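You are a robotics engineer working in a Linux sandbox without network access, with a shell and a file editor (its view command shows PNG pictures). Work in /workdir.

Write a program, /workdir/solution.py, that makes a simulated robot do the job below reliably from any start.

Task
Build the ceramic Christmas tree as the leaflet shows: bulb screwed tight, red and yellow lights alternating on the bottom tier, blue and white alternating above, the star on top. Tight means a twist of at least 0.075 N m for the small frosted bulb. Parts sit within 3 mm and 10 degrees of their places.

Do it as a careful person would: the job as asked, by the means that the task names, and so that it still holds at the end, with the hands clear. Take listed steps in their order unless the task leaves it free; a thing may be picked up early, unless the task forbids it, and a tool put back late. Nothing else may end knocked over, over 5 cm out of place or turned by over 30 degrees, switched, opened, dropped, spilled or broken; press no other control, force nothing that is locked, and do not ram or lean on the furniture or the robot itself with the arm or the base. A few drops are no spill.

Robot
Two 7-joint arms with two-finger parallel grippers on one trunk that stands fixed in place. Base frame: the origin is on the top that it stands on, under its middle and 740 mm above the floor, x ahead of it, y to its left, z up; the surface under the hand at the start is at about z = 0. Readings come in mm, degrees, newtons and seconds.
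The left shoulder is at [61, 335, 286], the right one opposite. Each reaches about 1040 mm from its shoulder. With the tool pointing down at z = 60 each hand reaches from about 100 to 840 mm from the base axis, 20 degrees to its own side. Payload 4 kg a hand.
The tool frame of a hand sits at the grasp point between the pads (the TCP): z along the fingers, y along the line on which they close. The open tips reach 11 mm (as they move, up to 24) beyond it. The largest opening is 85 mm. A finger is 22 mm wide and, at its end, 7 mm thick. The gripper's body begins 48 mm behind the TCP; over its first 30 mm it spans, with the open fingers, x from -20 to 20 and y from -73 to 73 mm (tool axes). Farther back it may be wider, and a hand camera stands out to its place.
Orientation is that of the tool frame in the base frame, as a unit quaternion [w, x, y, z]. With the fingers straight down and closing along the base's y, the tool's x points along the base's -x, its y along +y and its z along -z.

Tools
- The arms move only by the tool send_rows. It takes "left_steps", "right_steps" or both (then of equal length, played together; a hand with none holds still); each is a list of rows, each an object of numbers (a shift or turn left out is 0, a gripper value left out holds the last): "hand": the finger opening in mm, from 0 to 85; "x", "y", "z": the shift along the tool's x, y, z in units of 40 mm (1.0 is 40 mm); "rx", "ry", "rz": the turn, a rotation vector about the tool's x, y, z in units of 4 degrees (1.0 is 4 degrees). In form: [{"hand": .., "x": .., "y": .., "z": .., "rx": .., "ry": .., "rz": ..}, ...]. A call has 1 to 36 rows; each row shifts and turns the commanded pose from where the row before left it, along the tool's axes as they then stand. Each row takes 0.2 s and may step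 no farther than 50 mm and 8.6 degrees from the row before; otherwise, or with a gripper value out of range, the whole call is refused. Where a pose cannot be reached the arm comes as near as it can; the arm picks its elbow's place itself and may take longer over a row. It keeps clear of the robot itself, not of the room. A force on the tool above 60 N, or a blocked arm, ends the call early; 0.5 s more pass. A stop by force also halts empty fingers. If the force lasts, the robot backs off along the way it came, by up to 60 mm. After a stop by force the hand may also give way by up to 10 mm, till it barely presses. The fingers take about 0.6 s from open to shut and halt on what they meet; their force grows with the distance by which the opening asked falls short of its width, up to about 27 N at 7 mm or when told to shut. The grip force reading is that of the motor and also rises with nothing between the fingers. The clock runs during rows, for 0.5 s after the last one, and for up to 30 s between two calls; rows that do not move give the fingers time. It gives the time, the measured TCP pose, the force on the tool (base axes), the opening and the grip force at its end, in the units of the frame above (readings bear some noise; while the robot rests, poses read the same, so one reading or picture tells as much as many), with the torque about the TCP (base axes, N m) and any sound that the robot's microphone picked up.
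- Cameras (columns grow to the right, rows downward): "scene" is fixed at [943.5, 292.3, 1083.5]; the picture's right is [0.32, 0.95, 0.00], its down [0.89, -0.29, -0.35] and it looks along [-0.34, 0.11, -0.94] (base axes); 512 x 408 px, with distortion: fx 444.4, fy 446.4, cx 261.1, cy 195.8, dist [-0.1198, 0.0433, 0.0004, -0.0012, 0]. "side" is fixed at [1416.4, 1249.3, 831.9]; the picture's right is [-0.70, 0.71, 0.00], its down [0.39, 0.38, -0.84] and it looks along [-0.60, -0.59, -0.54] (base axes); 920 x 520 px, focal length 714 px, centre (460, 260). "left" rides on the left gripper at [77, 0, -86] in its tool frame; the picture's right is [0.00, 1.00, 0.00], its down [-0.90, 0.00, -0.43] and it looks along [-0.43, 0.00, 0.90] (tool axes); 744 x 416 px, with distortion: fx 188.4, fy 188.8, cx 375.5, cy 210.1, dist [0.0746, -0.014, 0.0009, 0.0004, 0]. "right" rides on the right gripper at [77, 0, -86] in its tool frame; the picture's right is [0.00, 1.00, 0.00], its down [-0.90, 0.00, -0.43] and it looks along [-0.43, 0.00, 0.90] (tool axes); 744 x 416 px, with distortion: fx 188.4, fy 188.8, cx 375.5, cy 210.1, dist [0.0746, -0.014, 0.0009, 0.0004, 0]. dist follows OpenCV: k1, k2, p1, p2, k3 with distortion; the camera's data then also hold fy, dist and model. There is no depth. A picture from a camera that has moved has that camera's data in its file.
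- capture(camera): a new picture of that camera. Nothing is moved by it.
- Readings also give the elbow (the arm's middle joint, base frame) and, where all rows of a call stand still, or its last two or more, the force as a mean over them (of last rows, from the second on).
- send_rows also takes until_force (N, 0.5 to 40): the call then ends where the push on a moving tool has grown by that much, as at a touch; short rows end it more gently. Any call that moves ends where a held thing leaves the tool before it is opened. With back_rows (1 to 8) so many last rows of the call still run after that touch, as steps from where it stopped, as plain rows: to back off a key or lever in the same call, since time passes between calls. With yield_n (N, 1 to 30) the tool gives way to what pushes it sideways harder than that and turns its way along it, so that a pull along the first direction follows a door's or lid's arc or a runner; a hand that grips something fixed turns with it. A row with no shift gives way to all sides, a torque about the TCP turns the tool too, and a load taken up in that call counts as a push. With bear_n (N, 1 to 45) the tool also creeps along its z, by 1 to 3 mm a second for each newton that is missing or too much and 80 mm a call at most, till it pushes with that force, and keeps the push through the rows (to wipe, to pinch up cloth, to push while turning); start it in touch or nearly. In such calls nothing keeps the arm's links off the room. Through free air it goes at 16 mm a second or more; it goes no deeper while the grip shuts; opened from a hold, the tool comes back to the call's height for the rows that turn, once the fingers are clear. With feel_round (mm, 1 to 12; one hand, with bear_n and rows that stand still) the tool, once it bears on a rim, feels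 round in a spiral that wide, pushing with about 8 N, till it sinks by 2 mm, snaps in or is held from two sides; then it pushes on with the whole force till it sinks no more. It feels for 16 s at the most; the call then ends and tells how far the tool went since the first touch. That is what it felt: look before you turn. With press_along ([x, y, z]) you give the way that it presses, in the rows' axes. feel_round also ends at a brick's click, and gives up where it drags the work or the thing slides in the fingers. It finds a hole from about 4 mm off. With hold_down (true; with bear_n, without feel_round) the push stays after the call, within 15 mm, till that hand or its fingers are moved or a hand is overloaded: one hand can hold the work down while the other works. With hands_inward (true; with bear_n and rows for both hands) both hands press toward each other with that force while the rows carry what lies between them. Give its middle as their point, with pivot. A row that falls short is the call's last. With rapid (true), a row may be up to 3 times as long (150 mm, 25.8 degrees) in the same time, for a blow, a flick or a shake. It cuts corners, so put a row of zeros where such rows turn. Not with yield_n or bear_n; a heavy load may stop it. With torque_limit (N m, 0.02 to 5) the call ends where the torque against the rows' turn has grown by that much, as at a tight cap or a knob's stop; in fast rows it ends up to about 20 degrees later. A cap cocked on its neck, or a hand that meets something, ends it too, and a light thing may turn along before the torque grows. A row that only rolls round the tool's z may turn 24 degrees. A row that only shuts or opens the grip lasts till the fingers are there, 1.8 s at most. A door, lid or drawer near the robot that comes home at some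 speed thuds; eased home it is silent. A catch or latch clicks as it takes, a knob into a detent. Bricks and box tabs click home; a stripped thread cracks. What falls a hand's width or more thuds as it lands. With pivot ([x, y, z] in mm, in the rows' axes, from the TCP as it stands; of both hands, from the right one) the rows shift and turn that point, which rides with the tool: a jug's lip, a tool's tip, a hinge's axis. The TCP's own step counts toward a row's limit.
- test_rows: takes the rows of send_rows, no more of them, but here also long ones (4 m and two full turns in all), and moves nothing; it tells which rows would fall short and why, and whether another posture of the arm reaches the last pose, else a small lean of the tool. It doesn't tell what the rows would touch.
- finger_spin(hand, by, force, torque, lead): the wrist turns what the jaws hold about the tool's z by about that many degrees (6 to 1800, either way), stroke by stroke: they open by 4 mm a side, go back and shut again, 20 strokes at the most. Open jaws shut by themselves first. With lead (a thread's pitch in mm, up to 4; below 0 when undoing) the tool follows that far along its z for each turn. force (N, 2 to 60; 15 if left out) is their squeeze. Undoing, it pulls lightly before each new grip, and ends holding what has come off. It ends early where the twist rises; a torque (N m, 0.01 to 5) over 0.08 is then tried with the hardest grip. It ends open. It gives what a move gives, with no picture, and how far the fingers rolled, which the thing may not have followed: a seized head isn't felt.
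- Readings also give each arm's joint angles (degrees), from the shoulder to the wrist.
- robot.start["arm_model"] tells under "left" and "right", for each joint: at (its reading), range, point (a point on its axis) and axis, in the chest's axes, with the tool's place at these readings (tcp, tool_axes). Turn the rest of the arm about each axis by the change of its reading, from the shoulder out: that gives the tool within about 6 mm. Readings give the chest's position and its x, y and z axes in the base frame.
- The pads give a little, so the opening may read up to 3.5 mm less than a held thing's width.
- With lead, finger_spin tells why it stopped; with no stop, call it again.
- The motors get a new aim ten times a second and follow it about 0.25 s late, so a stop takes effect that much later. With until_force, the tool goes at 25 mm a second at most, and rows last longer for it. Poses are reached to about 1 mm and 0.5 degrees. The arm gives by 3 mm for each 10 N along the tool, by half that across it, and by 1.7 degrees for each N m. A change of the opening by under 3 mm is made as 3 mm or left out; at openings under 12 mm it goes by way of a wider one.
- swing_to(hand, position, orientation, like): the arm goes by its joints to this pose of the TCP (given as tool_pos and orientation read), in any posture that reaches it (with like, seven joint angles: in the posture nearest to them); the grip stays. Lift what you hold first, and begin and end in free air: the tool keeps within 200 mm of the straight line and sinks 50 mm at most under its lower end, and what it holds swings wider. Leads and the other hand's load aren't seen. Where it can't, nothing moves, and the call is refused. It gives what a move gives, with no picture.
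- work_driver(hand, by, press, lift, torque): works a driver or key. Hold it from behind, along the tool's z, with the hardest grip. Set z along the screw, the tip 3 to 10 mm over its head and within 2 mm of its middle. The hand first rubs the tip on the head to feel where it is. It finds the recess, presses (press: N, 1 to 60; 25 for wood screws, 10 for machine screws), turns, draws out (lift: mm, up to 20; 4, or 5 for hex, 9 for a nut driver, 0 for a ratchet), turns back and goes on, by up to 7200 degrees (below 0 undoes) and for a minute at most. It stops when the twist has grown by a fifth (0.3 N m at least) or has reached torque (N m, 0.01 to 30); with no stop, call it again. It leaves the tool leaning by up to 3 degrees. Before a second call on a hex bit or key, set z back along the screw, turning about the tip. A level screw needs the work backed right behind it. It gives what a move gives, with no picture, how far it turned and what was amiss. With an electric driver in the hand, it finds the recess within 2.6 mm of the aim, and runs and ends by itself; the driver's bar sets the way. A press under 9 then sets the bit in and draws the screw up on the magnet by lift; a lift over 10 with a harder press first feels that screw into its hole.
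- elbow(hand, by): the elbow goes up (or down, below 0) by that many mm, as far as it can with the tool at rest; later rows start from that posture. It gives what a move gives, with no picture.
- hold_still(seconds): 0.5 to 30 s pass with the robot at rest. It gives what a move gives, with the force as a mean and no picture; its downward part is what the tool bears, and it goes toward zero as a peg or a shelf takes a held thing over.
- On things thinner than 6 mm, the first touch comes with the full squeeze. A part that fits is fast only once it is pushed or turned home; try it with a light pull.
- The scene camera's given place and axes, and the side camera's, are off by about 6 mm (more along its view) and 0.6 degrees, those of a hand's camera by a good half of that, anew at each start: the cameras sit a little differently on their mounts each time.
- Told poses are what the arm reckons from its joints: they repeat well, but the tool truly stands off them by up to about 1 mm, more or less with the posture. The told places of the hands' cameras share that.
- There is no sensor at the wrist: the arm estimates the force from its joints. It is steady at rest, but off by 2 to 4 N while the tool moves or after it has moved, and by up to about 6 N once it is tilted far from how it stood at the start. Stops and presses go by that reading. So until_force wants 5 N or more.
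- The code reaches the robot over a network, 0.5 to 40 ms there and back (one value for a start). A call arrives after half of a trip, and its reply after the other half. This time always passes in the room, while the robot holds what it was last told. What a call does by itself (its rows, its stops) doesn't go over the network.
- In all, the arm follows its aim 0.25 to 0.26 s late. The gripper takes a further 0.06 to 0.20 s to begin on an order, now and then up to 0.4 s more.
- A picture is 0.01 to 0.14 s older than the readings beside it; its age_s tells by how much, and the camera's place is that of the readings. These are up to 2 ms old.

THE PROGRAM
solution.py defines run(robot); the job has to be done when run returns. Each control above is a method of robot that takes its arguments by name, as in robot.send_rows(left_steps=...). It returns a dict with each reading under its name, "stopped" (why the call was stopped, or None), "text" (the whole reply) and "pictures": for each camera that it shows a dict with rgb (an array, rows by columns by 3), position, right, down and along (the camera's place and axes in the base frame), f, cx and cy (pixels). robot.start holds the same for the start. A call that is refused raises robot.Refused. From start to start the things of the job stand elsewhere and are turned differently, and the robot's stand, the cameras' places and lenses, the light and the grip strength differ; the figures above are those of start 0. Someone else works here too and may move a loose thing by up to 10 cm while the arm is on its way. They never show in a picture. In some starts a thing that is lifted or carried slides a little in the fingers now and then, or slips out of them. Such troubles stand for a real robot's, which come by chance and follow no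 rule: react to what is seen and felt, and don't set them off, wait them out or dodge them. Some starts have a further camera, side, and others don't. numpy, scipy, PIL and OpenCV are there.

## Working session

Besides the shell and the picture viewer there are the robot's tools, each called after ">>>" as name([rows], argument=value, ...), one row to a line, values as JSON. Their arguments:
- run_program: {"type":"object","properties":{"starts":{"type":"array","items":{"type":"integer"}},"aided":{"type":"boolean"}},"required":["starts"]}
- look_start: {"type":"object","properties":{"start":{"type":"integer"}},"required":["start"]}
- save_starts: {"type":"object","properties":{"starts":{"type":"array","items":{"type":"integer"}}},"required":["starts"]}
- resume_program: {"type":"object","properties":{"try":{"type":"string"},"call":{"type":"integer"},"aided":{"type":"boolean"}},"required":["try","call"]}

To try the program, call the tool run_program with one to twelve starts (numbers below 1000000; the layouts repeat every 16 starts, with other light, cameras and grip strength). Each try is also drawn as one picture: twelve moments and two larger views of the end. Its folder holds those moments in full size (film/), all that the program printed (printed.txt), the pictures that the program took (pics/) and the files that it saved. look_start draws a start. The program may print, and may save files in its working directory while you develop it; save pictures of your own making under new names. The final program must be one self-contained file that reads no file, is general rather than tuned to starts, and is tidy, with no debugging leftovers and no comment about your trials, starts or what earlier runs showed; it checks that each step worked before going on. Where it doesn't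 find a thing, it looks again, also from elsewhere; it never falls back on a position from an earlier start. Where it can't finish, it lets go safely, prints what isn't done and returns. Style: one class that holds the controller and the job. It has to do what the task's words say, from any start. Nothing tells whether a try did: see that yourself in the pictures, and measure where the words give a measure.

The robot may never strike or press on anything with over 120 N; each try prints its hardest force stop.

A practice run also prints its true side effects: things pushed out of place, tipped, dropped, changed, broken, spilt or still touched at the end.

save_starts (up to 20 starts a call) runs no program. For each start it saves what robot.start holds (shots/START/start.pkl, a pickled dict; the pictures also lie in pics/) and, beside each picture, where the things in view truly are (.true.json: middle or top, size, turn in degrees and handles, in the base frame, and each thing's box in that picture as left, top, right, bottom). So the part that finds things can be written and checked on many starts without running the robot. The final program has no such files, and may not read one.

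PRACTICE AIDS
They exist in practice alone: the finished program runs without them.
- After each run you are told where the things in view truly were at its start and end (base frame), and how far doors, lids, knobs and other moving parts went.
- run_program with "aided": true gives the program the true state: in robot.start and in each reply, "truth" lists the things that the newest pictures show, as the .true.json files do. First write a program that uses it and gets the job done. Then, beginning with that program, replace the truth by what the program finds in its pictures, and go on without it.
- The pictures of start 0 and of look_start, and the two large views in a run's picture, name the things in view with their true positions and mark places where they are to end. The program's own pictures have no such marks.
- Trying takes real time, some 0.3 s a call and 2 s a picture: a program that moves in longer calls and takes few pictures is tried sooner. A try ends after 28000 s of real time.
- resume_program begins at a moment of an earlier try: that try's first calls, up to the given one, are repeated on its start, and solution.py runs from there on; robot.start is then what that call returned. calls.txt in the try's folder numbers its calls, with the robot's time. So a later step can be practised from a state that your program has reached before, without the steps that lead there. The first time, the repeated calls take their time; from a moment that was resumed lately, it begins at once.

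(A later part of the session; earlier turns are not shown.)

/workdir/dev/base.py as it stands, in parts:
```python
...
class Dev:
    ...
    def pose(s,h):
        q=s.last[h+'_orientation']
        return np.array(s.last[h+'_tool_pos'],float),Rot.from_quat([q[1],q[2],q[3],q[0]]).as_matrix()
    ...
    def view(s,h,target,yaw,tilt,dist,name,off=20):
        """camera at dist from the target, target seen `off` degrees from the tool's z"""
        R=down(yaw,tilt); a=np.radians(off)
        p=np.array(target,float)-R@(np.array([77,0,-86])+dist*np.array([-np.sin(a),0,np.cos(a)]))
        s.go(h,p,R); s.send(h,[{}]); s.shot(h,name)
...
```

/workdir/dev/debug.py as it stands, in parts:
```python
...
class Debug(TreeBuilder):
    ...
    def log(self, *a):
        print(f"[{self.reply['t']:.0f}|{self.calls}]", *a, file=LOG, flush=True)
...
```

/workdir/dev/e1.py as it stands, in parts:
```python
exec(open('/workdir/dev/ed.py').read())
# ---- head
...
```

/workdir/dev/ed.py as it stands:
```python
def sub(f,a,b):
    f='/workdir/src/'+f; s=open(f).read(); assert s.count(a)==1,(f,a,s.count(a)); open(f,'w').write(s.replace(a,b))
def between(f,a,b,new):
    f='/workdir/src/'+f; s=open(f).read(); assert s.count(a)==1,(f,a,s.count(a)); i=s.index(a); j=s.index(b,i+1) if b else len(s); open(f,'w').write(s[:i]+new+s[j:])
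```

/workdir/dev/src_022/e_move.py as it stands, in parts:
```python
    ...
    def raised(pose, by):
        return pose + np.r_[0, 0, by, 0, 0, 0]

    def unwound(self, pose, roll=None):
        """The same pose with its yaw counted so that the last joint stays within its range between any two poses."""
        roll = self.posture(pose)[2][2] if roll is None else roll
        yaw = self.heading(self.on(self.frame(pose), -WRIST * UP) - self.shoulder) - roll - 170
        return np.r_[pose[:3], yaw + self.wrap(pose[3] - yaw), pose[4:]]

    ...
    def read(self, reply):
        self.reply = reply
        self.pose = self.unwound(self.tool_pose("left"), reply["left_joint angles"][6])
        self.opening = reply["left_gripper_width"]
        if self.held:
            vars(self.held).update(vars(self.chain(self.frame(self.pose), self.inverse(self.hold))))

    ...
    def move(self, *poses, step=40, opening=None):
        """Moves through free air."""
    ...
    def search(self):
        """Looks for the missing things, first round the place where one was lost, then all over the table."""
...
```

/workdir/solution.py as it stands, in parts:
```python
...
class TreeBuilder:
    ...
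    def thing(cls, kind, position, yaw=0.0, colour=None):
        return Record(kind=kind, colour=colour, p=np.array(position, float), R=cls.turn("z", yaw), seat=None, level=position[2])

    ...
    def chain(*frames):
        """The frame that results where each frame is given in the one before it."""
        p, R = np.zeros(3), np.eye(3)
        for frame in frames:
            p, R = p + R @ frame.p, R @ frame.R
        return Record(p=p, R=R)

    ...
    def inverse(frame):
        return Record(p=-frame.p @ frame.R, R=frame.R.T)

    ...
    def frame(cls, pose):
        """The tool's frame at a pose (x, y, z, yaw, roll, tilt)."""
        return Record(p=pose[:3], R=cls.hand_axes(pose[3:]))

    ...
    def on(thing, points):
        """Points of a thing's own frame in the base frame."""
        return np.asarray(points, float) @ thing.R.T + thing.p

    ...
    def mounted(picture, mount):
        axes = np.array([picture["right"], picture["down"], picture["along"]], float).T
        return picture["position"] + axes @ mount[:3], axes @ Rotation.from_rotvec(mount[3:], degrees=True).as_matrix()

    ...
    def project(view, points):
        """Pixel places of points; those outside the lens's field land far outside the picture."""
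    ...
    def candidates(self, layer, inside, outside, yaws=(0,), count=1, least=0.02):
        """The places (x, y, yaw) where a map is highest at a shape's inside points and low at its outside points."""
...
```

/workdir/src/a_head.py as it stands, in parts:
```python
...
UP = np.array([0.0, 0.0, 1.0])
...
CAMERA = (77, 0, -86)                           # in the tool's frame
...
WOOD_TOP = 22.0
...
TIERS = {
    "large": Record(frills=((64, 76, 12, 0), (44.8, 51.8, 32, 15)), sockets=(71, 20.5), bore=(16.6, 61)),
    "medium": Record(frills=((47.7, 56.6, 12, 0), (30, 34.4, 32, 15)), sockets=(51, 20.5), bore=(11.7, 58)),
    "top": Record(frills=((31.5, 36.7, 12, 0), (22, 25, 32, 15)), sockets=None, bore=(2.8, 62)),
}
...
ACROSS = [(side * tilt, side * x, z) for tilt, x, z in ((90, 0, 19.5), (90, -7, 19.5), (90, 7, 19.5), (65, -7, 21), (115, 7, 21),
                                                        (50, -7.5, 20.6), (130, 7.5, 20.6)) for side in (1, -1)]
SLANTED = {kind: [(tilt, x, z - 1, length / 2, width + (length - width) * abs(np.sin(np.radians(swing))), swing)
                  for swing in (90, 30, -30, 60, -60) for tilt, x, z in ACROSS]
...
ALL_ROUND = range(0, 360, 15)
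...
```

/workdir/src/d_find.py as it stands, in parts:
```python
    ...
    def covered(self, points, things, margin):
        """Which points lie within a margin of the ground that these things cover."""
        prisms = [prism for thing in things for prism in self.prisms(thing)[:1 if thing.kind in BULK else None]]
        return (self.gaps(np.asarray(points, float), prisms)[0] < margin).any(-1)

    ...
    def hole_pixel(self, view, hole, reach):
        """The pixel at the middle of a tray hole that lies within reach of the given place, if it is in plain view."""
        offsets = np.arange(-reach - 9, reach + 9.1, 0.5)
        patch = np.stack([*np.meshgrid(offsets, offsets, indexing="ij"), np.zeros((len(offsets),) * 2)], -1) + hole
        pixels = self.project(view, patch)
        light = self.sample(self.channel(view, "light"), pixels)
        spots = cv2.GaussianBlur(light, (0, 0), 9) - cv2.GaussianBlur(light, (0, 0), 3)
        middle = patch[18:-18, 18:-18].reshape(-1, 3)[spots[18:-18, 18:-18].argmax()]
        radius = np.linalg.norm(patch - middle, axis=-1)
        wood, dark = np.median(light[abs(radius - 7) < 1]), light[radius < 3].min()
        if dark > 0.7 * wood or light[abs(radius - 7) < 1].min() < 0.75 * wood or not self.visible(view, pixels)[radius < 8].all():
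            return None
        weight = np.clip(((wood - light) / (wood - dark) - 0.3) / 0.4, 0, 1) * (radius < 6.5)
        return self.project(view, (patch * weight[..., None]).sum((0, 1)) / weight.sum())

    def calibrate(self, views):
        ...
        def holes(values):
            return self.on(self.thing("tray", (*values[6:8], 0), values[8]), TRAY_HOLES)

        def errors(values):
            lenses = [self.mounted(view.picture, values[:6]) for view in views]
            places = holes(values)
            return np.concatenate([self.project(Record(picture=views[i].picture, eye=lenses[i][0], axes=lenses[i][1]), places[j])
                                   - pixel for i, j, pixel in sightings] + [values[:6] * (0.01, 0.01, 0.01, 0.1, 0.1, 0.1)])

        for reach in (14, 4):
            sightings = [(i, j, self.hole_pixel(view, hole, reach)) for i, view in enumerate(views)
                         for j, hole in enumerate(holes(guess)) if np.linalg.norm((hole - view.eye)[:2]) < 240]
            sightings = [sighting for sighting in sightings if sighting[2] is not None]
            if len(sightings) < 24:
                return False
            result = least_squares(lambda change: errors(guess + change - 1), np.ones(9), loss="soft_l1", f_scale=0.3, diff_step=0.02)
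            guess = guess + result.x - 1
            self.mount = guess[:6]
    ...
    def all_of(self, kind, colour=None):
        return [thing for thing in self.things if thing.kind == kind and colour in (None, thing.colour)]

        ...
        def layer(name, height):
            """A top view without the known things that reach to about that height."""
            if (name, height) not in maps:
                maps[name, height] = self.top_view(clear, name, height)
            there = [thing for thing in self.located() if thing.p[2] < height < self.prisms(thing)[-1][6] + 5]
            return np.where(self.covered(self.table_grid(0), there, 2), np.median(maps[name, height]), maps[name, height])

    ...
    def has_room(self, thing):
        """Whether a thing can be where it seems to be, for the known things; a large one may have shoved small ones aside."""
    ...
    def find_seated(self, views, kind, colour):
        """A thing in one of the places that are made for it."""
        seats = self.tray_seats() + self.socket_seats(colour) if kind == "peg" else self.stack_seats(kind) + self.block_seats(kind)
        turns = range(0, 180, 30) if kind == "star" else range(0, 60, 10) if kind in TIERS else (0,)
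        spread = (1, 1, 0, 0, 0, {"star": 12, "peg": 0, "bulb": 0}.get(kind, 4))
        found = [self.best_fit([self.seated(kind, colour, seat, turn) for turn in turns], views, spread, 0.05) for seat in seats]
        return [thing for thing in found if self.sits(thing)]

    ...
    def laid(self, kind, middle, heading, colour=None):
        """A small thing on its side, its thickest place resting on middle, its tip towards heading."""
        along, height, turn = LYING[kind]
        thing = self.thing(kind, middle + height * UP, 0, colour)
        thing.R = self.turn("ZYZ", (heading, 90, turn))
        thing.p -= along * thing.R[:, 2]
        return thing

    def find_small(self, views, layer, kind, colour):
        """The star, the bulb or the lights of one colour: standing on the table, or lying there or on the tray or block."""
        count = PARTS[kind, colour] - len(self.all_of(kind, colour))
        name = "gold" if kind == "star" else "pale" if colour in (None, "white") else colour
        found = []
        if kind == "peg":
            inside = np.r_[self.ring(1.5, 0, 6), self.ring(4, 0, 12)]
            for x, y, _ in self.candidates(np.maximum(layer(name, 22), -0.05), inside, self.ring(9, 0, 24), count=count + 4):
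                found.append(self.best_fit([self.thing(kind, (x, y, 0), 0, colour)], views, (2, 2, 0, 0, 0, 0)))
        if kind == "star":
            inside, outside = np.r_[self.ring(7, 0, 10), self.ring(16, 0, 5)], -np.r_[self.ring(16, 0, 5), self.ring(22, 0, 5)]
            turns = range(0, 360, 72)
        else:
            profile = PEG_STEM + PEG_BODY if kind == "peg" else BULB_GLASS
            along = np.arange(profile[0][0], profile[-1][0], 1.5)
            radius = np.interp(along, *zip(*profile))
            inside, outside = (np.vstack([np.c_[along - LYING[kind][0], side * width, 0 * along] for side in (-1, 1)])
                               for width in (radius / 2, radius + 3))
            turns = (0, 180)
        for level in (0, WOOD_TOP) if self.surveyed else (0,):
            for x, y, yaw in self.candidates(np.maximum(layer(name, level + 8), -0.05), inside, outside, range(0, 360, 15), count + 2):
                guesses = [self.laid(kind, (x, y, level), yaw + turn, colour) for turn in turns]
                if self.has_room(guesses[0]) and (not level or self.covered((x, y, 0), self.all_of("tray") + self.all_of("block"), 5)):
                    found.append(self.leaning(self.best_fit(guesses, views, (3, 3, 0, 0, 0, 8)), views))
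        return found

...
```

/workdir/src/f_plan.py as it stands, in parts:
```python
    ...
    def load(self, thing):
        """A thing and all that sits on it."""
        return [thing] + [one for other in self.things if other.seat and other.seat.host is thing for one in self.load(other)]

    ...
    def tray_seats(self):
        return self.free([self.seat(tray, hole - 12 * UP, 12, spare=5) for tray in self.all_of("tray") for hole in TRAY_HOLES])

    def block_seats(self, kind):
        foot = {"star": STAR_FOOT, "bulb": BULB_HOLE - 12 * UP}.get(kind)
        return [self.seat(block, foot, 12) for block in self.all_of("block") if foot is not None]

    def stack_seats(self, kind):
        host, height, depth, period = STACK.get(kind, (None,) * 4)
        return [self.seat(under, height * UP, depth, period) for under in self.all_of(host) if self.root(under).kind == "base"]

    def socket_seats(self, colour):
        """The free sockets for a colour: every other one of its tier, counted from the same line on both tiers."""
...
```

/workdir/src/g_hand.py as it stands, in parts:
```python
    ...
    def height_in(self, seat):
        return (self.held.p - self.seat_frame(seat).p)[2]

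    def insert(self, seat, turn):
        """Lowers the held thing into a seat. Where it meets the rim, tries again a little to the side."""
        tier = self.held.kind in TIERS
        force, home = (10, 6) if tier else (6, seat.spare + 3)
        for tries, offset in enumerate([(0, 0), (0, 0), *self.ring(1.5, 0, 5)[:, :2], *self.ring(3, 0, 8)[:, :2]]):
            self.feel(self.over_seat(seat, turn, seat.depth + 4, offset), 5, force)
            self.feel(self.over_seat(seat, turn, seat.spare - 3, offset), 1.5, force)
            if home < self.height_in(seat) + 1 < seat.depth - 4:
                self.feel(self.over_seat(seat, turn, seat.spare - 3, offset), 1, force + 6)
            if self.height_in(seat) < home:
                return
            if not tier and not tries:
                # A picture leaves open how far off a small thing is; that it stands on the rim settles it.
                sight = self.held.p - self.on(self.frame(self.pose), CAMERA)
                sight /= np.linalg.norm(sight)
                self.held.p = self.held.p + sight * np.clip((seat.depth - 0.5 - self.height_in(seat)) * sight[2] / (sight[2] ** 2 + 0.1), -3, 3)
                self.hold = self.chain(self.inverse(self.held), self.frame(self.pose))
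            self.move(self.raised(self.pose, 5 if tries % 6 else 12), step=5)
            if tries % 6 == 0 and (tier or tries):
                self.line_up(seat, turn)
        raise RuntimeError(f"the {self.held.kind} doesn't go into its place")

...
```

```bash
cd /workdir; export OMP_NUM_THREADS=1; cat > dev/t14.py <<'E'
import pickle,glob,numpy as np,sys
np.set_printoptions(suppress=True,precision=1,linewidth=200)
out=[]
for d in sorted(glob.glob('runs/0[12]*_start*')):
    if d<'runs/018': continue
    fs=sorted(glob.glob(d+'/v*.pkl'))
    if len(fs)<70: continue
    T={}
    for f in fs:
        for t in pickle.load(open(f,'rb'))['truth']:
            T[t['name']]=t
    g=lambda k:next((np.array(t['centre'],float) for n,t in T.items() if k in n),None)
    b,l,m,t=g('base'),g('large'),g('medium'),g('top')
    if any(x is None for x in (b,l,m,t)) or abs(t[2]-152)>3: continue
    print(d,b,(l-b)[:2],(m-l)[:2],(t-m)[:2],'tot',np.hypot(*(m-b)[:2]).round(1),np.hypot(*(t-b)[:2]).round(1))
E
python3 dev/t14.py
```

```text
runs/018_start10 [562. 435.  23.] [0. 1.] [1. 1.] [ 0. -1.] tot 2.2 1.4
runs/018_start12 [522. 467.  23.] [0. 0.] [1. 1.] [1. 1.] tot 1.4 2.8
runs/018_start14 [479. 449.  23.] [0. 1.] [ 1. -1.] [1. 0.] tot 1.0 2.0
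runs/018_start3 [483. 440.  23.] [0. 0.] [0. 1.] [1. 1.] tot 1.0 2.2
runs/018_start8 [567. 442.  23.] [1. 0.] [ 1. -1.] [-2.  0.] tot 2.2 1.0
runs/019_start1 [559. 461.  23.] [2. 0.] [-1.  0.] [ 1. -1.] tot 1.0 2.2
runs/019_start10 [560. 437.  23.] [1. 1.] [0. 1.] [-1.  0.] tot 2.2 2.0
runs/019_start16 [533. 460.  23.] [0. 1.] [2. 0.] [-1. -1.] tot 2.2 1.0
runs/019_start18 [535. 457.  23.] [ 0. -1.] [2. 0.] [ 0. -1.] tot 2.2 2.8
runs/019_start21 [558. 481.  23.] [0. 0.] [-2.  0.] [1. 1.] tot 2.0 1.4
runs/019_start22 [548. 454.  23.] [1. 1.] [1. 0.] [ 0. -2.] tot 2.2 2.2
runs/019_start27 [495. 480.  23.] [1. 0.] [-1.  0.] [ 0. -1.] tot 0.0 1.0
runs/019_start7 [487. 419.  23.] [ 1. -1.] [ 0. -1.] [-1.  1.] tot 2.2 1.0
runs/019_start9 [667. 485.  23.] [1. 1.] [1. 1.] [-1.  1.] tot 2.8 3.2
runs/020_start13 [522. 433.  23.] [1. 1.] [ 0. -1.] [-1.  1.] tot 1.0 1.0
runs/020_start19 [483. 439.  23.] [1. 1.] [ 1. -1.] [1. 0.] tot 2.0 3.0
runs/020_start20 [550. 444.  23.] [0. 0.] [ 0. -2.] [0. 0.] tot 2.0 2.0
runs/020_start23 [487. 419.  23.] [0. 0.] [0. 0.] [0. 0.] tot 0.0 0.0
runs/020_start24 [566. 443.  23.] [0. 0.] [2. 0.] [1. 0.] tot 2.0 3.0
runs/020_start26 [561. 437.  23.] [0. 0.] [0. 1.] [-1.  1.] tot 1.0 2.2
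runs/020_start28 [520. 465.  23.] [-1. -1.] [-1.  1.] [-1.  1.] tot 2.0 3.2
runs/020_start29 [523. 434.  23.] [-1.  0.] [1. 1.] [2. 0.] tot 1.0 2.2
runs/020_start30 [479. 449.  23.] [1. 0.] [ 0. -1.] [0. 0.] tot 1.4 1.4
runs/020_start31 [513. 464.  23.] [0. 0.] [1. 0.] [1. 1.] tot 1.0 2.2
runs/020_start4 [550. 445.  23.] [-1.  0.] [ 2. -1.] [1. 0.] tot 1.4 2.2
runs/021_start17 [560. 462.  23.] [ 0. -1.] [0. 0.] [0. 0.] tot 1.0 1.0
runs/021_start20 [550. 445.  23.] [-1.  0.] [-1. -1.] [1. 1.] tot 2.2 1.0
runs/021_start23 [486. 419.  23.] [0. 0.] [-1.  0.] [0. 0.] tot 1.0 1.0
runs/021_start24 [569. 443.  23.] [ 0. -1.] [2. 0.] [0. 1.] tot 2.2 2.0
runs/021_start32 [534. 460.  23.] [1. 0.] [ 1. -1.] [-1.  1.] tot 2.2 1.0
runs/021_start33 [560. 461.  23.] [1. 0.] [0. 0.] [ 0. -1.] tot 1.0 1.4
runs/021_start34 [537. 458.  23.] [-1.  0.] [1. 0.] [1. 0.] tot 0.0 1.0
runs/021_start35 [483. 440.  23.] [0. 0.] [0. 0.] [ 0. -1.] tot 0.0 1.0
runs/021_start37 [560. 481.  23.] [0. 1.] [-1.  0.] [ 0. -1.] tot 1.4 1.0
runs/021_start38 [546. 452.  23.] [1. 0.] [-1. -1.] [1. 1.] tot 1.0 1.0
runs/021_start41 [665. 484.  23.] [0. 0.] [-2.  0.] [0. 0.] tot 2.0 2.0
runs/022_start44 [520. 463.  23.] [ 0. -1.] [-1.  0.] [1. 1.] tot 1.4 0.0
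runs/022_start45 [521. 434.  23.] [-1. -1.] [2. 0.] [1. 1.] tot 1.4 2.0
runs/022_start46 [479. 449.  23.] [0. 0.] [0. 0.] [0. 1.] tot 0.0 1.0
runs/022_start48 [532. 461.  23.] [ 0. -1.] [1. 0.] [-1.  0.] tot 1.4 1.0
runs/022_start49 [561. 463.  23.] [0. 0.] [ 1. -1.] [-1.  2.] tot 1.4 1.0
runs/022_start51 [483. 440.  23.] [1. 1.] [0. 1.] [ 0. -1.] tot 2.2 1.4
runs/023_start52 [549. 445.  23.] [0. 0.] [2. 0.] [-1.  0.] tot 2.0 1.0
runs/023_start54 [547. 453.  23.] [1. 0.] [ 0. -1.] [0. 0.] tot 1.4 1.4
runs/023_start55 [487. 420.  23.] [0. 0.] [1. 0.] [0. 1.] tot 1.0 1.4
runs/023_start61 [521. 434.  23.] [0. 0.] [-1. -1.] [1. 1.] tot 1.4 0.0
runs/024_start62 [479. 449.  23.] [0. 1.] [0. 0.] [0. 0.] tot 1.0 1.0
runs/024_start63 [517. 468.  23.] [-1. -1.] [0. 0.] [-1.  0.] tot 1.4 2.2
runs/024_start64 [533. 461.  23.] [0. 0.] [ 0. -1.] [1. 0.] tot 1.0 1.4
runs/024_start65 [560. 461.  23.] [0. 0.] [1. 0.] [0. 0.] tot 1.0 1.0
runs/024_start66 [537. 458.  23.] [ 1. -1.] [0. 1.] [ 0. -1.] tot 1.0 1.4
runs/024_start67 [483. 439.  23.] [0. 1.] [1. 1.] [-1. -2.] tot 2.2 0.0
runs/024_start68 [550. 445.  23.] [-1. -1.] [ 0. -1.] [ 1. -1.] tot 2.2 3.0
runs/024_start69 [560. 481.  23.] [-1.  0.] [0. 1.] [ 0. -1.] tot 1.4 1.0
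runs/024_start70 [546. 453.  23.] [0. 0.] [-1. -1.] [1. 1.] tot 1.4 0.0
runs/024_start71 [486. 419.  23.] [1. 0.] [-1. -1.] [0. 0.] tot 1.0 1.0
runs/024_start72 [569. 443.  23.] [0. 0.] [0. 1.] [ 0. -1.] tot 1.0 0.0
runs/024_start73 [667. 486.  23.] [ 0. -1.] [0. 1.] [1. 0.] tot 0.0 1.0
```

```bash
cd /workdir; cat > dev/t15.py <<'E'
import re,glob,numpy as np
np.set_printoptions(suppress=True,precision=2,linewidth=200)
host={'large':'base','medium':'large','top':'medium'}
rows={k:[] for k in host}
vec=lambda s:np.array([float(x) for x in s.split()])
for f in sorted(glob.glob('runs/02[0-4]_start*/log.txt')+glob.glob('runs/019_start*/log.txt')):
    hist={k:[] for k in ('base','large','medium','top')}; held=[]; kind=None
    for l in open(f):
        m=re.search(r'v(\d+) (refit|held) (\w+) seen (\S+)/.*? d \[(.*?)\] \[(.*?)\] err \[(.*?)\]',l)
        if m and m[3] in hist and m[4]!='nan':
            e=vec(m[7])[:2]
            if m[2]=='refit': hist[m[3]].append((int(m[1]),e,vec(m[5])[:2]))
            else: held.append((int(m[1]),m[3],e))
        if 'TROUBLE' in l: hist={k:[] for k in hist}; held=[]
        if 'PICK' in l:
            held=[]; k=l.split()[2]
            if k in hist: hist[k]=[]
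        if ' insert ' in l and len(held)==2 and held[0][1] in host:
            k=held[0][1]; h=hist[host[k]]
            if len(h)>=3 and h[-1][0]==held[0][0]:
                H=np.array([x[1] for x in h]); 
                if np.abs(H).max()<4: rows[k].append((H[-1],H[:-1].mean(0),held[0][2],held[1][2]))
            held=[]
for k,r in rows.items():
    r=np.array(r); print(k,len(r))
    for w in (1,.75,.5,.25,0):
        print('  w',w,[ (np.sqrt(((w*r[:,0]+(1-w)*r[:,1]-(u*r[:,3]+(1-u)*r[:,2]))**2).sum(1).mean()).round(2)) for u in (1,.5,0)], 'max',np.linalg.norm(w*r[:,0]+(1-w)*r[:,1]-r[:,3],axis=1).max().round(1))
E
python3 dev/t15.py
```

```text
large 55
  w 1 [np.float64(0.78), np.float64(0.69), np.float64(0.73)] max 1.6
  w 0.75 [np.float64(0.69), np.float64(0.6), np.float64(0.67)] max 1.5
  w 0.5 [np.float64(0.65), np.float64(0.57), np.float64(0.66)] max 1.4
  w 0.25 [np.float64(0.66), np.float64(0.6), np.float64(0.7)] max 1.7
  w 0 [np.float64(0.72), np.float64(0.68), np.float64(0.78)] max 2.0
medium 49
  w 1 [np.float64(0.8), np.float64(0.72), np.float64(0.76)] max 2.1
  w 0.75 [np.float64(0.7), np.float64(0.62), np.float64(0.68)] max 1.8
  w 0.5 [np.float64(0.63), np.float64(0.55), np.float64(0.63)] max 1.4
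  w 0.25 [np.float64(0.58), np.float64(0.51), np.float64(0.61)] max 1.1
  w 0 [np.float64(0.57), np.float64(0.51), np.float64(0.63)] max 1.0
top 51
  w 1 [np.float64(0.8), np.float64(0.72), np.float64(0.77)] max 1.6
  w 0.75 [np.float64(0.73), np.float64(0.63), np.float64(0.68)] max 1.4
  w 0.5 [np.float64(0.68), np.float64(0.57), np.float64(0.62)] max 1.3
  w 0.25 [np.float64(0.68), np.float64(0.55), np.float64(0.59)] max 1.3
  w 0 [np.float64(0.71), np.float64(0.58), np.float64(0.61)] max 1.4
```

```bash
cd /workdir; sed -i 's/rows\[k\].append((H\[-1\],H\[:-1\].mean(0),/rows[k].append((H[-1],H[-1]-h[-1][2],/' dev/t15.py; python3 dev/t15.py
```

```text
large 55
  w 1 [np.float64(0.78), np.float64(0.69), np.float64(0.73)] max 1.6
  w 0.75 [np.float64(0.77), np.float64(0.69), np.float64(0.75)] max 1.6
  w 0.5 [np.float64(0.82), np.float64(0.77), np.float64(0.84)] max 1.8
  w 0.25 [np.float64(0.93), np.float64(0.89), np.float64(0.97)] max 2.3
  w 0 [np.float64(1.07), np.float64(1.06), np.float64(1.13)] max 2.8
medium 49
  w 1 [np.float64(0.8), np.float64(0.72), np.float64(0.76)] max 2.1
  w 0.75 [np.float64(0.75), np.float64(0.67), np.float64(0.72)] max 1.8
  w 0.5 [np.float64(0.73), np.float64(0.66), np.float64(0.72)] max 1.6
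  w 0.25 [np.float64(0.75), np.float64(0.68), np.float64(0.75)] max 1.5
  w 0 [np.float64(0.8), np.float64(0.74), np.float64(0.81)] max 1.7
top 51
  w 1 [np.float64(0.8), np.float64(0.72), np.float64(0.77)] max 1.6
  w 0.75 [np.float64(0.84), np.float64(0.75), np.float64(0.79)] max 1.7
  w 0.5 [np.float64(0.92), np.float64(0.83), np.float64(0.86)] max 2.0
  w 0.25 [np.float64(1.04), np.float64(0.95), np.float64(0.97)] max 2.3
  w 0 [np.float64(1.17), np.float64(1.09), np.float64(1.1)] max 2.7
```

```bash
cd /workdir; cp -r src dev/src_024; awk 'length>128 {print FILENAME":"FNR": "length": "$0}' src/*.py; cat dev/ed.py
```

```text
src/a_head.py:74: 129: ACROSS = [(side * tilt, side * x, z) for tilt, x, z in ((90, 0, 19.5), (90, -7, 19.5), (90, 7, 19.5), (65, -7, 21), (115, 7, 21),
src/a_head.py:84: 133:                   shifting=[(tilt, x, z, 21, 12.4) for tilt, x, z in ACROSS] + [(90, -6.5, 19.5, 6, 5.2), (-90, 6.5, 19.5, 6, 5.2)]),
src/a_head.py:87: 129:                    shifting=[(tilt, x, 17, 34, 21.6) for tilt, x, _ in ACROSS] + [(90, -5, 16, 8, 11.5), (-90, 5, 16, 8, 11.5)]),
src/a_head.py:113: 141: NOISE = {"red": 0.06, "yellow": 0.06, "gold": 0.06, "blue": 0.06, "green": 0.03, "white": 0.025, "shaded": 0.05, "light": 0.05, "frill": 0.1}
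src/d_find.py:72: 131:         if dark > 0.7 * wood or light[abs(radius - 7) < 1].min() < 0.75 * wood or not self.visible(view, pixels)[radius < 8].all():
src/d_find.py:93: 129:             return np.concatenate([self.project(Record(picture=views[i].picture, eye=lenses[i][0], axes=lenses[i][1]), places[j])
src/d_find.py:102: 134:             result = least_squares(lambda change: errors(guess + change - 1), np.ones(9), loss="soft_l1", f_scale=0.3, diff_step=0.02)
src/d_find.py:123: 131:         return [thing for thing in self.things if thing is not self.held and not (self.adrift and self.root(thing).kind == "base")]
src/d_find.py:172: 131:         seats = self.tray_seats() + self.socket_seats(colour) if kind == "peg" else self.stack_seats(kind) + self.block_seats(kind)
src/d_find.py:175: 129:         found = [self.best_fit([self.seated(kind, colour, seat, turn) for turn in turns], views, spread, 0.05) for seat in seats]
src/d_find.py:210: 134:         found = max((self.ceramic_near(views, highest.kind, place, highest.level) for place in places), key=lambda found: found.sharp)
src/d_find.py:245: 135:             for x, y, yaw in self.candidates(np.maximum(layer(name, level + 8), -0.05), inside, outside, range(0, 360, 15), count + 2):
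src/d_find.py:247: 135:                 if self.has_room(guesses[0]) and (not level or self.covered((x, y, 0), self.all_of("tray") + self.all_of("block"), 5)):
src/e_move.py:7: 132:         prisms += [((x0 + x1) / 2, (y0 + y1) / 2, 0, (x1 - x0) / 2, (y1 - y0) / 2, 0, top) for (x0, x1), (y0, y1), top in FURNITURE]
src/e_move.py:54: 141:         troubles = sum(np.linalg.norm(pose[:3] - other[:3]) < 15 and np.abs(self.wrap(pose - other))[3:].max() < 12 for other in self.barred)
src/e_move.py:185: 133:         poses = [(pose_at(turn, tilt), abs(turn) / 30 + abs(tilt + 8) / 5) for turn in range(-180, 180, 30) for tilt in (-8, 8, -24)]
src/f_plan.py:93: 130:         holds = [self.chain(self.thing(None, (0, 0, 0), turn), Record(p=along * UP - axes @ (x, 0, z), R=axes)) for turn in turns]
src/g_hand.py:30: 129:         spread = (1.5, 0.5, 2.5, 0.7, 1, 3) if self.held.kind in TIERS else (1, 0.3, 1, 0.5, 1.5, 5 * (self.held.kind == "star"))
src/g_hand.py:113: 144:                 self.held.p = self.held.p + sight * np.clip((seat.depth - 0.5 - self.height_in(seat)) * sight[2] / (sight[2] ** 2 + 0.1), -3, 3)
def sub(f,a,b):
    f='/workdir/src/'+f; s=open(f).read(); assert s.count(a)==1,(f,a,s.count(a)); open(f,'w').write(s.replace(a,b))
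def between(f,a,b,new):
    f='/workdir/src/'+f; s=open(f).read(); assert s.count(a)==1,(f,a,s.count(a)); i=s.index(a); j=s.index(b,i+1) if b else len(s); open(f,'w').write(s[:i]+new+s[j:])
```

```bash
cd /workdir; cat > /tmp/e.py <<'E'
exec(open('/workdir/dev/ed.py').read())
between('a_head.py','ACROSS = [','SLANTED = ','''ACROSS = [(side * tilt, side * x, z)
          for tilt, x, z in ((90, 0, 19.5), (90, -7, 19.5), (90, 7, 19.5), (65, -7, 21), (115, 7, 21),
                             (50, -7.5, 20.6), (130, 7.5, 20.6))
          for side in (1, -1)]
''')
sub('a_head.py','''for tilt, x, z in ACROSS] + [(90, -6.5, 19.5, 6, 5.2), (-90, 6.5, 19.5, 6, 5.2)]),''','''for tilt, x, z in ACROSS]
                  + [(90, -6.5, 19.5, 6, 5.2), (-90, 6.5, 19.5, 6, 5.2)]),''')
sub('a_head.py','''for tilt, x, _ in ACROSS] + [(90, -5, 16, 8, 11.5), (-90, 5, 16, 8, 11.5)]),''','''for tilt, x, _ in ACROSS]
                   + [(90, -5, 16, 8, 11.5), (-90, 5, 16, 8, 11.5)]),''')
sub('a_head.py','''"white": 0.025, "shaded": 0.05''','''"white": 0.025,
         "shaded": 0.05''')
sub('d_find.py','''        wood, dark = np.median(light[abs(radius - 7) < 1]), light[radius < 3].min()
        if dark > 0.7 * wood or light[abs(radius - 7) < 1].min() < 0.75 * wood or not''','''        rim = light[abs(radius - 7) < 1]
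        wood, dark = np.median(rim), light[radius < 3].min()
        if dark > 0.7 * wood or rim.min() < 0.75 * wood or not''')
between('d_find.py','''            lenses = [self.mounted''','''        for reach in (14, 4)''','''            lenses = [self.mounted(view.picture, values[:6]) for view in views]
            cameras = [Record(picture=view.picture, eye=eye, axes=axes) for view, (eye, axes) in zip(views, lenses)]
            places = holes(values)
            return np.concatenate([self.project(cameras[i], places[j]) - pixel for i, j, pixel in sightings]
                                  + [values[:6] * (0.01, 0.01, 0.01, 0.1, 0.1, 0.1)])

''')
sub('d_find.py','''np.ones(9), loss="soft_l1"''','''np.ones(9),
                                   loss="soft_l1"''')
sub('d_find.py','''        return [thing for thing in self.things if thing is not self.held and not (self.adrift''','''        return [thing for thing in self.things
                if thing is not self.held and not (self.adrift''')
between('d_find.py','''        seats = self.tray_seats() + self.socket_seats(colour) if''','''        turns = range(0, 180, 30)''','''        if kind == "peg":
            seats = self.tray_seats() + self.socket_seats(colour)
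        else:
            seats = self.stack_seats(kind) + self.block_seats(kind)
''')
sub('d_find.py','''for turn in turns], views, spread, 0.05) for seat in seats]''','''for turn in turns], views, spread, 0.05)
                 for seat in seats]''')
sub('d_find.py','''for place in places), key=lambda found: found.sharp)''','''for place in places),
                    key=lambda found: found.sharp)''')
between('d_find.py','''        for level in (0, WOOD_TOP) if''','''                    found.append(self.leaning''','''        boards = self.all_of("tray") + self.all_of("block")
        for level in (0, WOOD_TOP) if self.surveyed else (0,):
            places = self.candidates(np.maximum(layer(name, level + 8), -0.05), inside, outside, ALL_ROUND, count + 2)
            for x, y, yaw in places:
                guesses = [self.laid(kind, (x, y, level), yaw + turn, colour) for turn in turns]
                if self.has_room(guesses[0]) and (not level or self.covered((x, y, 0), boards, 5)):
''')
sub('e_move.py','''(y1 - y0) / 2, 0, top) for (x0''','''(y1 - y0) / 2, 0, top)
                   for (x0''')
sub('e_move.py','''[3:].max() < 12 for other in self.barred)
        return strain + max(6 - room[:, 1:].min(), 0) ** 2 / 6 + abs(self.unwound(pose)[3] - self.pose[3]) / 200 + 2 * troubles''','''[3:].max() < 12
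                       for other in self.barred)
        tightness = max(6 - room[:, 1:].min(), 0) ** 2 / 6
        return strain + tightness + abs(self.unwound(pose)[3] - self.pose[3]) / 200 + 2 * troubles''')
sub('e_move.py','''abs(tilt + 8) / 5) for turn in range''','''abs(tilt + 8) / 5)
                 for turn in range''')
sub('f_plan.py','''        holds = [self.chain(self.thing(None, (0, 0, 0), turn), Record(p=along * UP - axes @ (x, 0, z), R=axes)) for turn in turns]
''','''        unturned = Record(p=along * UP - axes @ (x, 0, z), R=axes)
        holds = [self.chain(self.thing(None, (0, 0, 0), turn), unturned) for turn in turns]
''')
sub('g_hand.py','''        spread = (1.5, 0.5, 2.5, 0.7, 1, 3) if self.held.kind in TIERS else (1, 0.3, 1, 0.5, 1.5, 5 * (self.held.kind == "star"))
''','''        kind = self.held.kind
        spread = (1.5, 0.5, 2.5, 0.7, 1, 3) if kind in TIERS else (1, 0.3, 1, 0.5, 1.5, 5 * (kind == "star"))
''')
between('g_hand.py','''            if not tier and not tries:''','''            self.move(self.raised(self.pose, 5 if''','''            if not tier and not tries:
                self.rest_on_rim(seat)
''')
sub('g_hand.py','''    def insert(self, seat, turn):''','''    def rest_on_rim(self, seat):
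        """A picture leaves open how far off a small held thing is; that it stands on a seat's rim settles it."""
        sight = self.held.p - self.on(self.frame(self.pose), CAMERA)
        sight /= np.linalg.norm(sight)
        rise = seat.depth - 0.5 - self.height_in(seat)
        self.held.p = self.held.p + sight * np.clip(rise * sight[2] / (sight[2] ** 2 + 0.1), -3, 3)
        self.hold = self.chain(self.inverse(self.held), self.frame(self.pose))

    def insert(self, seat, turn):''')
E
python3 /tmp/e.py; awk 'length>124 {print FILENAME":"FNR": "length": "$0}' src/*.py; dev/mk.sh final; python3 -m pyflakes solution.py
```

```text
src/b_vision.py:23: 128:         return Record(kind=kind, colour=colour, p=np.array(position, float), R=cls.turn("z", yaw), seat=None, level=position[2])
src/b_vision.py:119: 125:             view.channels[name] = white - cv2.medianBlur(np.clip(white * 128, 0, 255).astype(np.uint8), 45) / np.float32(128)
src/d_find.py:160: 126:         """Whether a thing can be where it seems to be, for the known things; a large one may have shoved small ones aside."""
src/d_find.py:241: 125:             for x, y, _ in self.candidates(np.maximum(layer(name, 22), -0.05), inside, self.ring(9, 0, 24), count=count + 4):
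src/d_find.py:244: 127:             inside, outside = np.r_[self.ring(7, 0, 10), self.ring(16, 0, 5)], -np.r_[self.ring(16, 0, 5), self.ring(22, 0, 5)]
src/e_move.py:29: 127:         """How far the hand, with what it holds, can come down from a pose and still keep its margin; below 0 it is too low."""
src/e_move.py:146: 128:         """Goes to a pose, or as low over it as leaves room all round. Where the straight way is awkward, goes by the middle."""
src/f_plan.py:32: 126:         return [thing] + [one for other in self.things if other.seat and other.seat.host is thing for one in self.load(other)]
src/f_plan.py:43: 127:         return self.free([self.seat(tray, hole - 12 * UP, 12, spare=5) for tray in self.all_of("tray") for hole in TRAY_HOLES])
src/f_plan.py:51: 127:         return [self.seat(under, height * UP, depth, period) for under in self.all_of(host) if self.root(under).kind == "base"]
src/g_hand.py:5: 125:         """Corrects a thing's pose from a view, and with it that of moved and its load. Returns whether it is still there."""
src/h_job.py:7: 127:         return sorted(lights, key=lambda peg: (self.upright(peg), peg.seat is not None, np.linalg.norm(peg.p - self.pose[:3])))
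1486 solution.py
python3.13: No module named pyflakes
```

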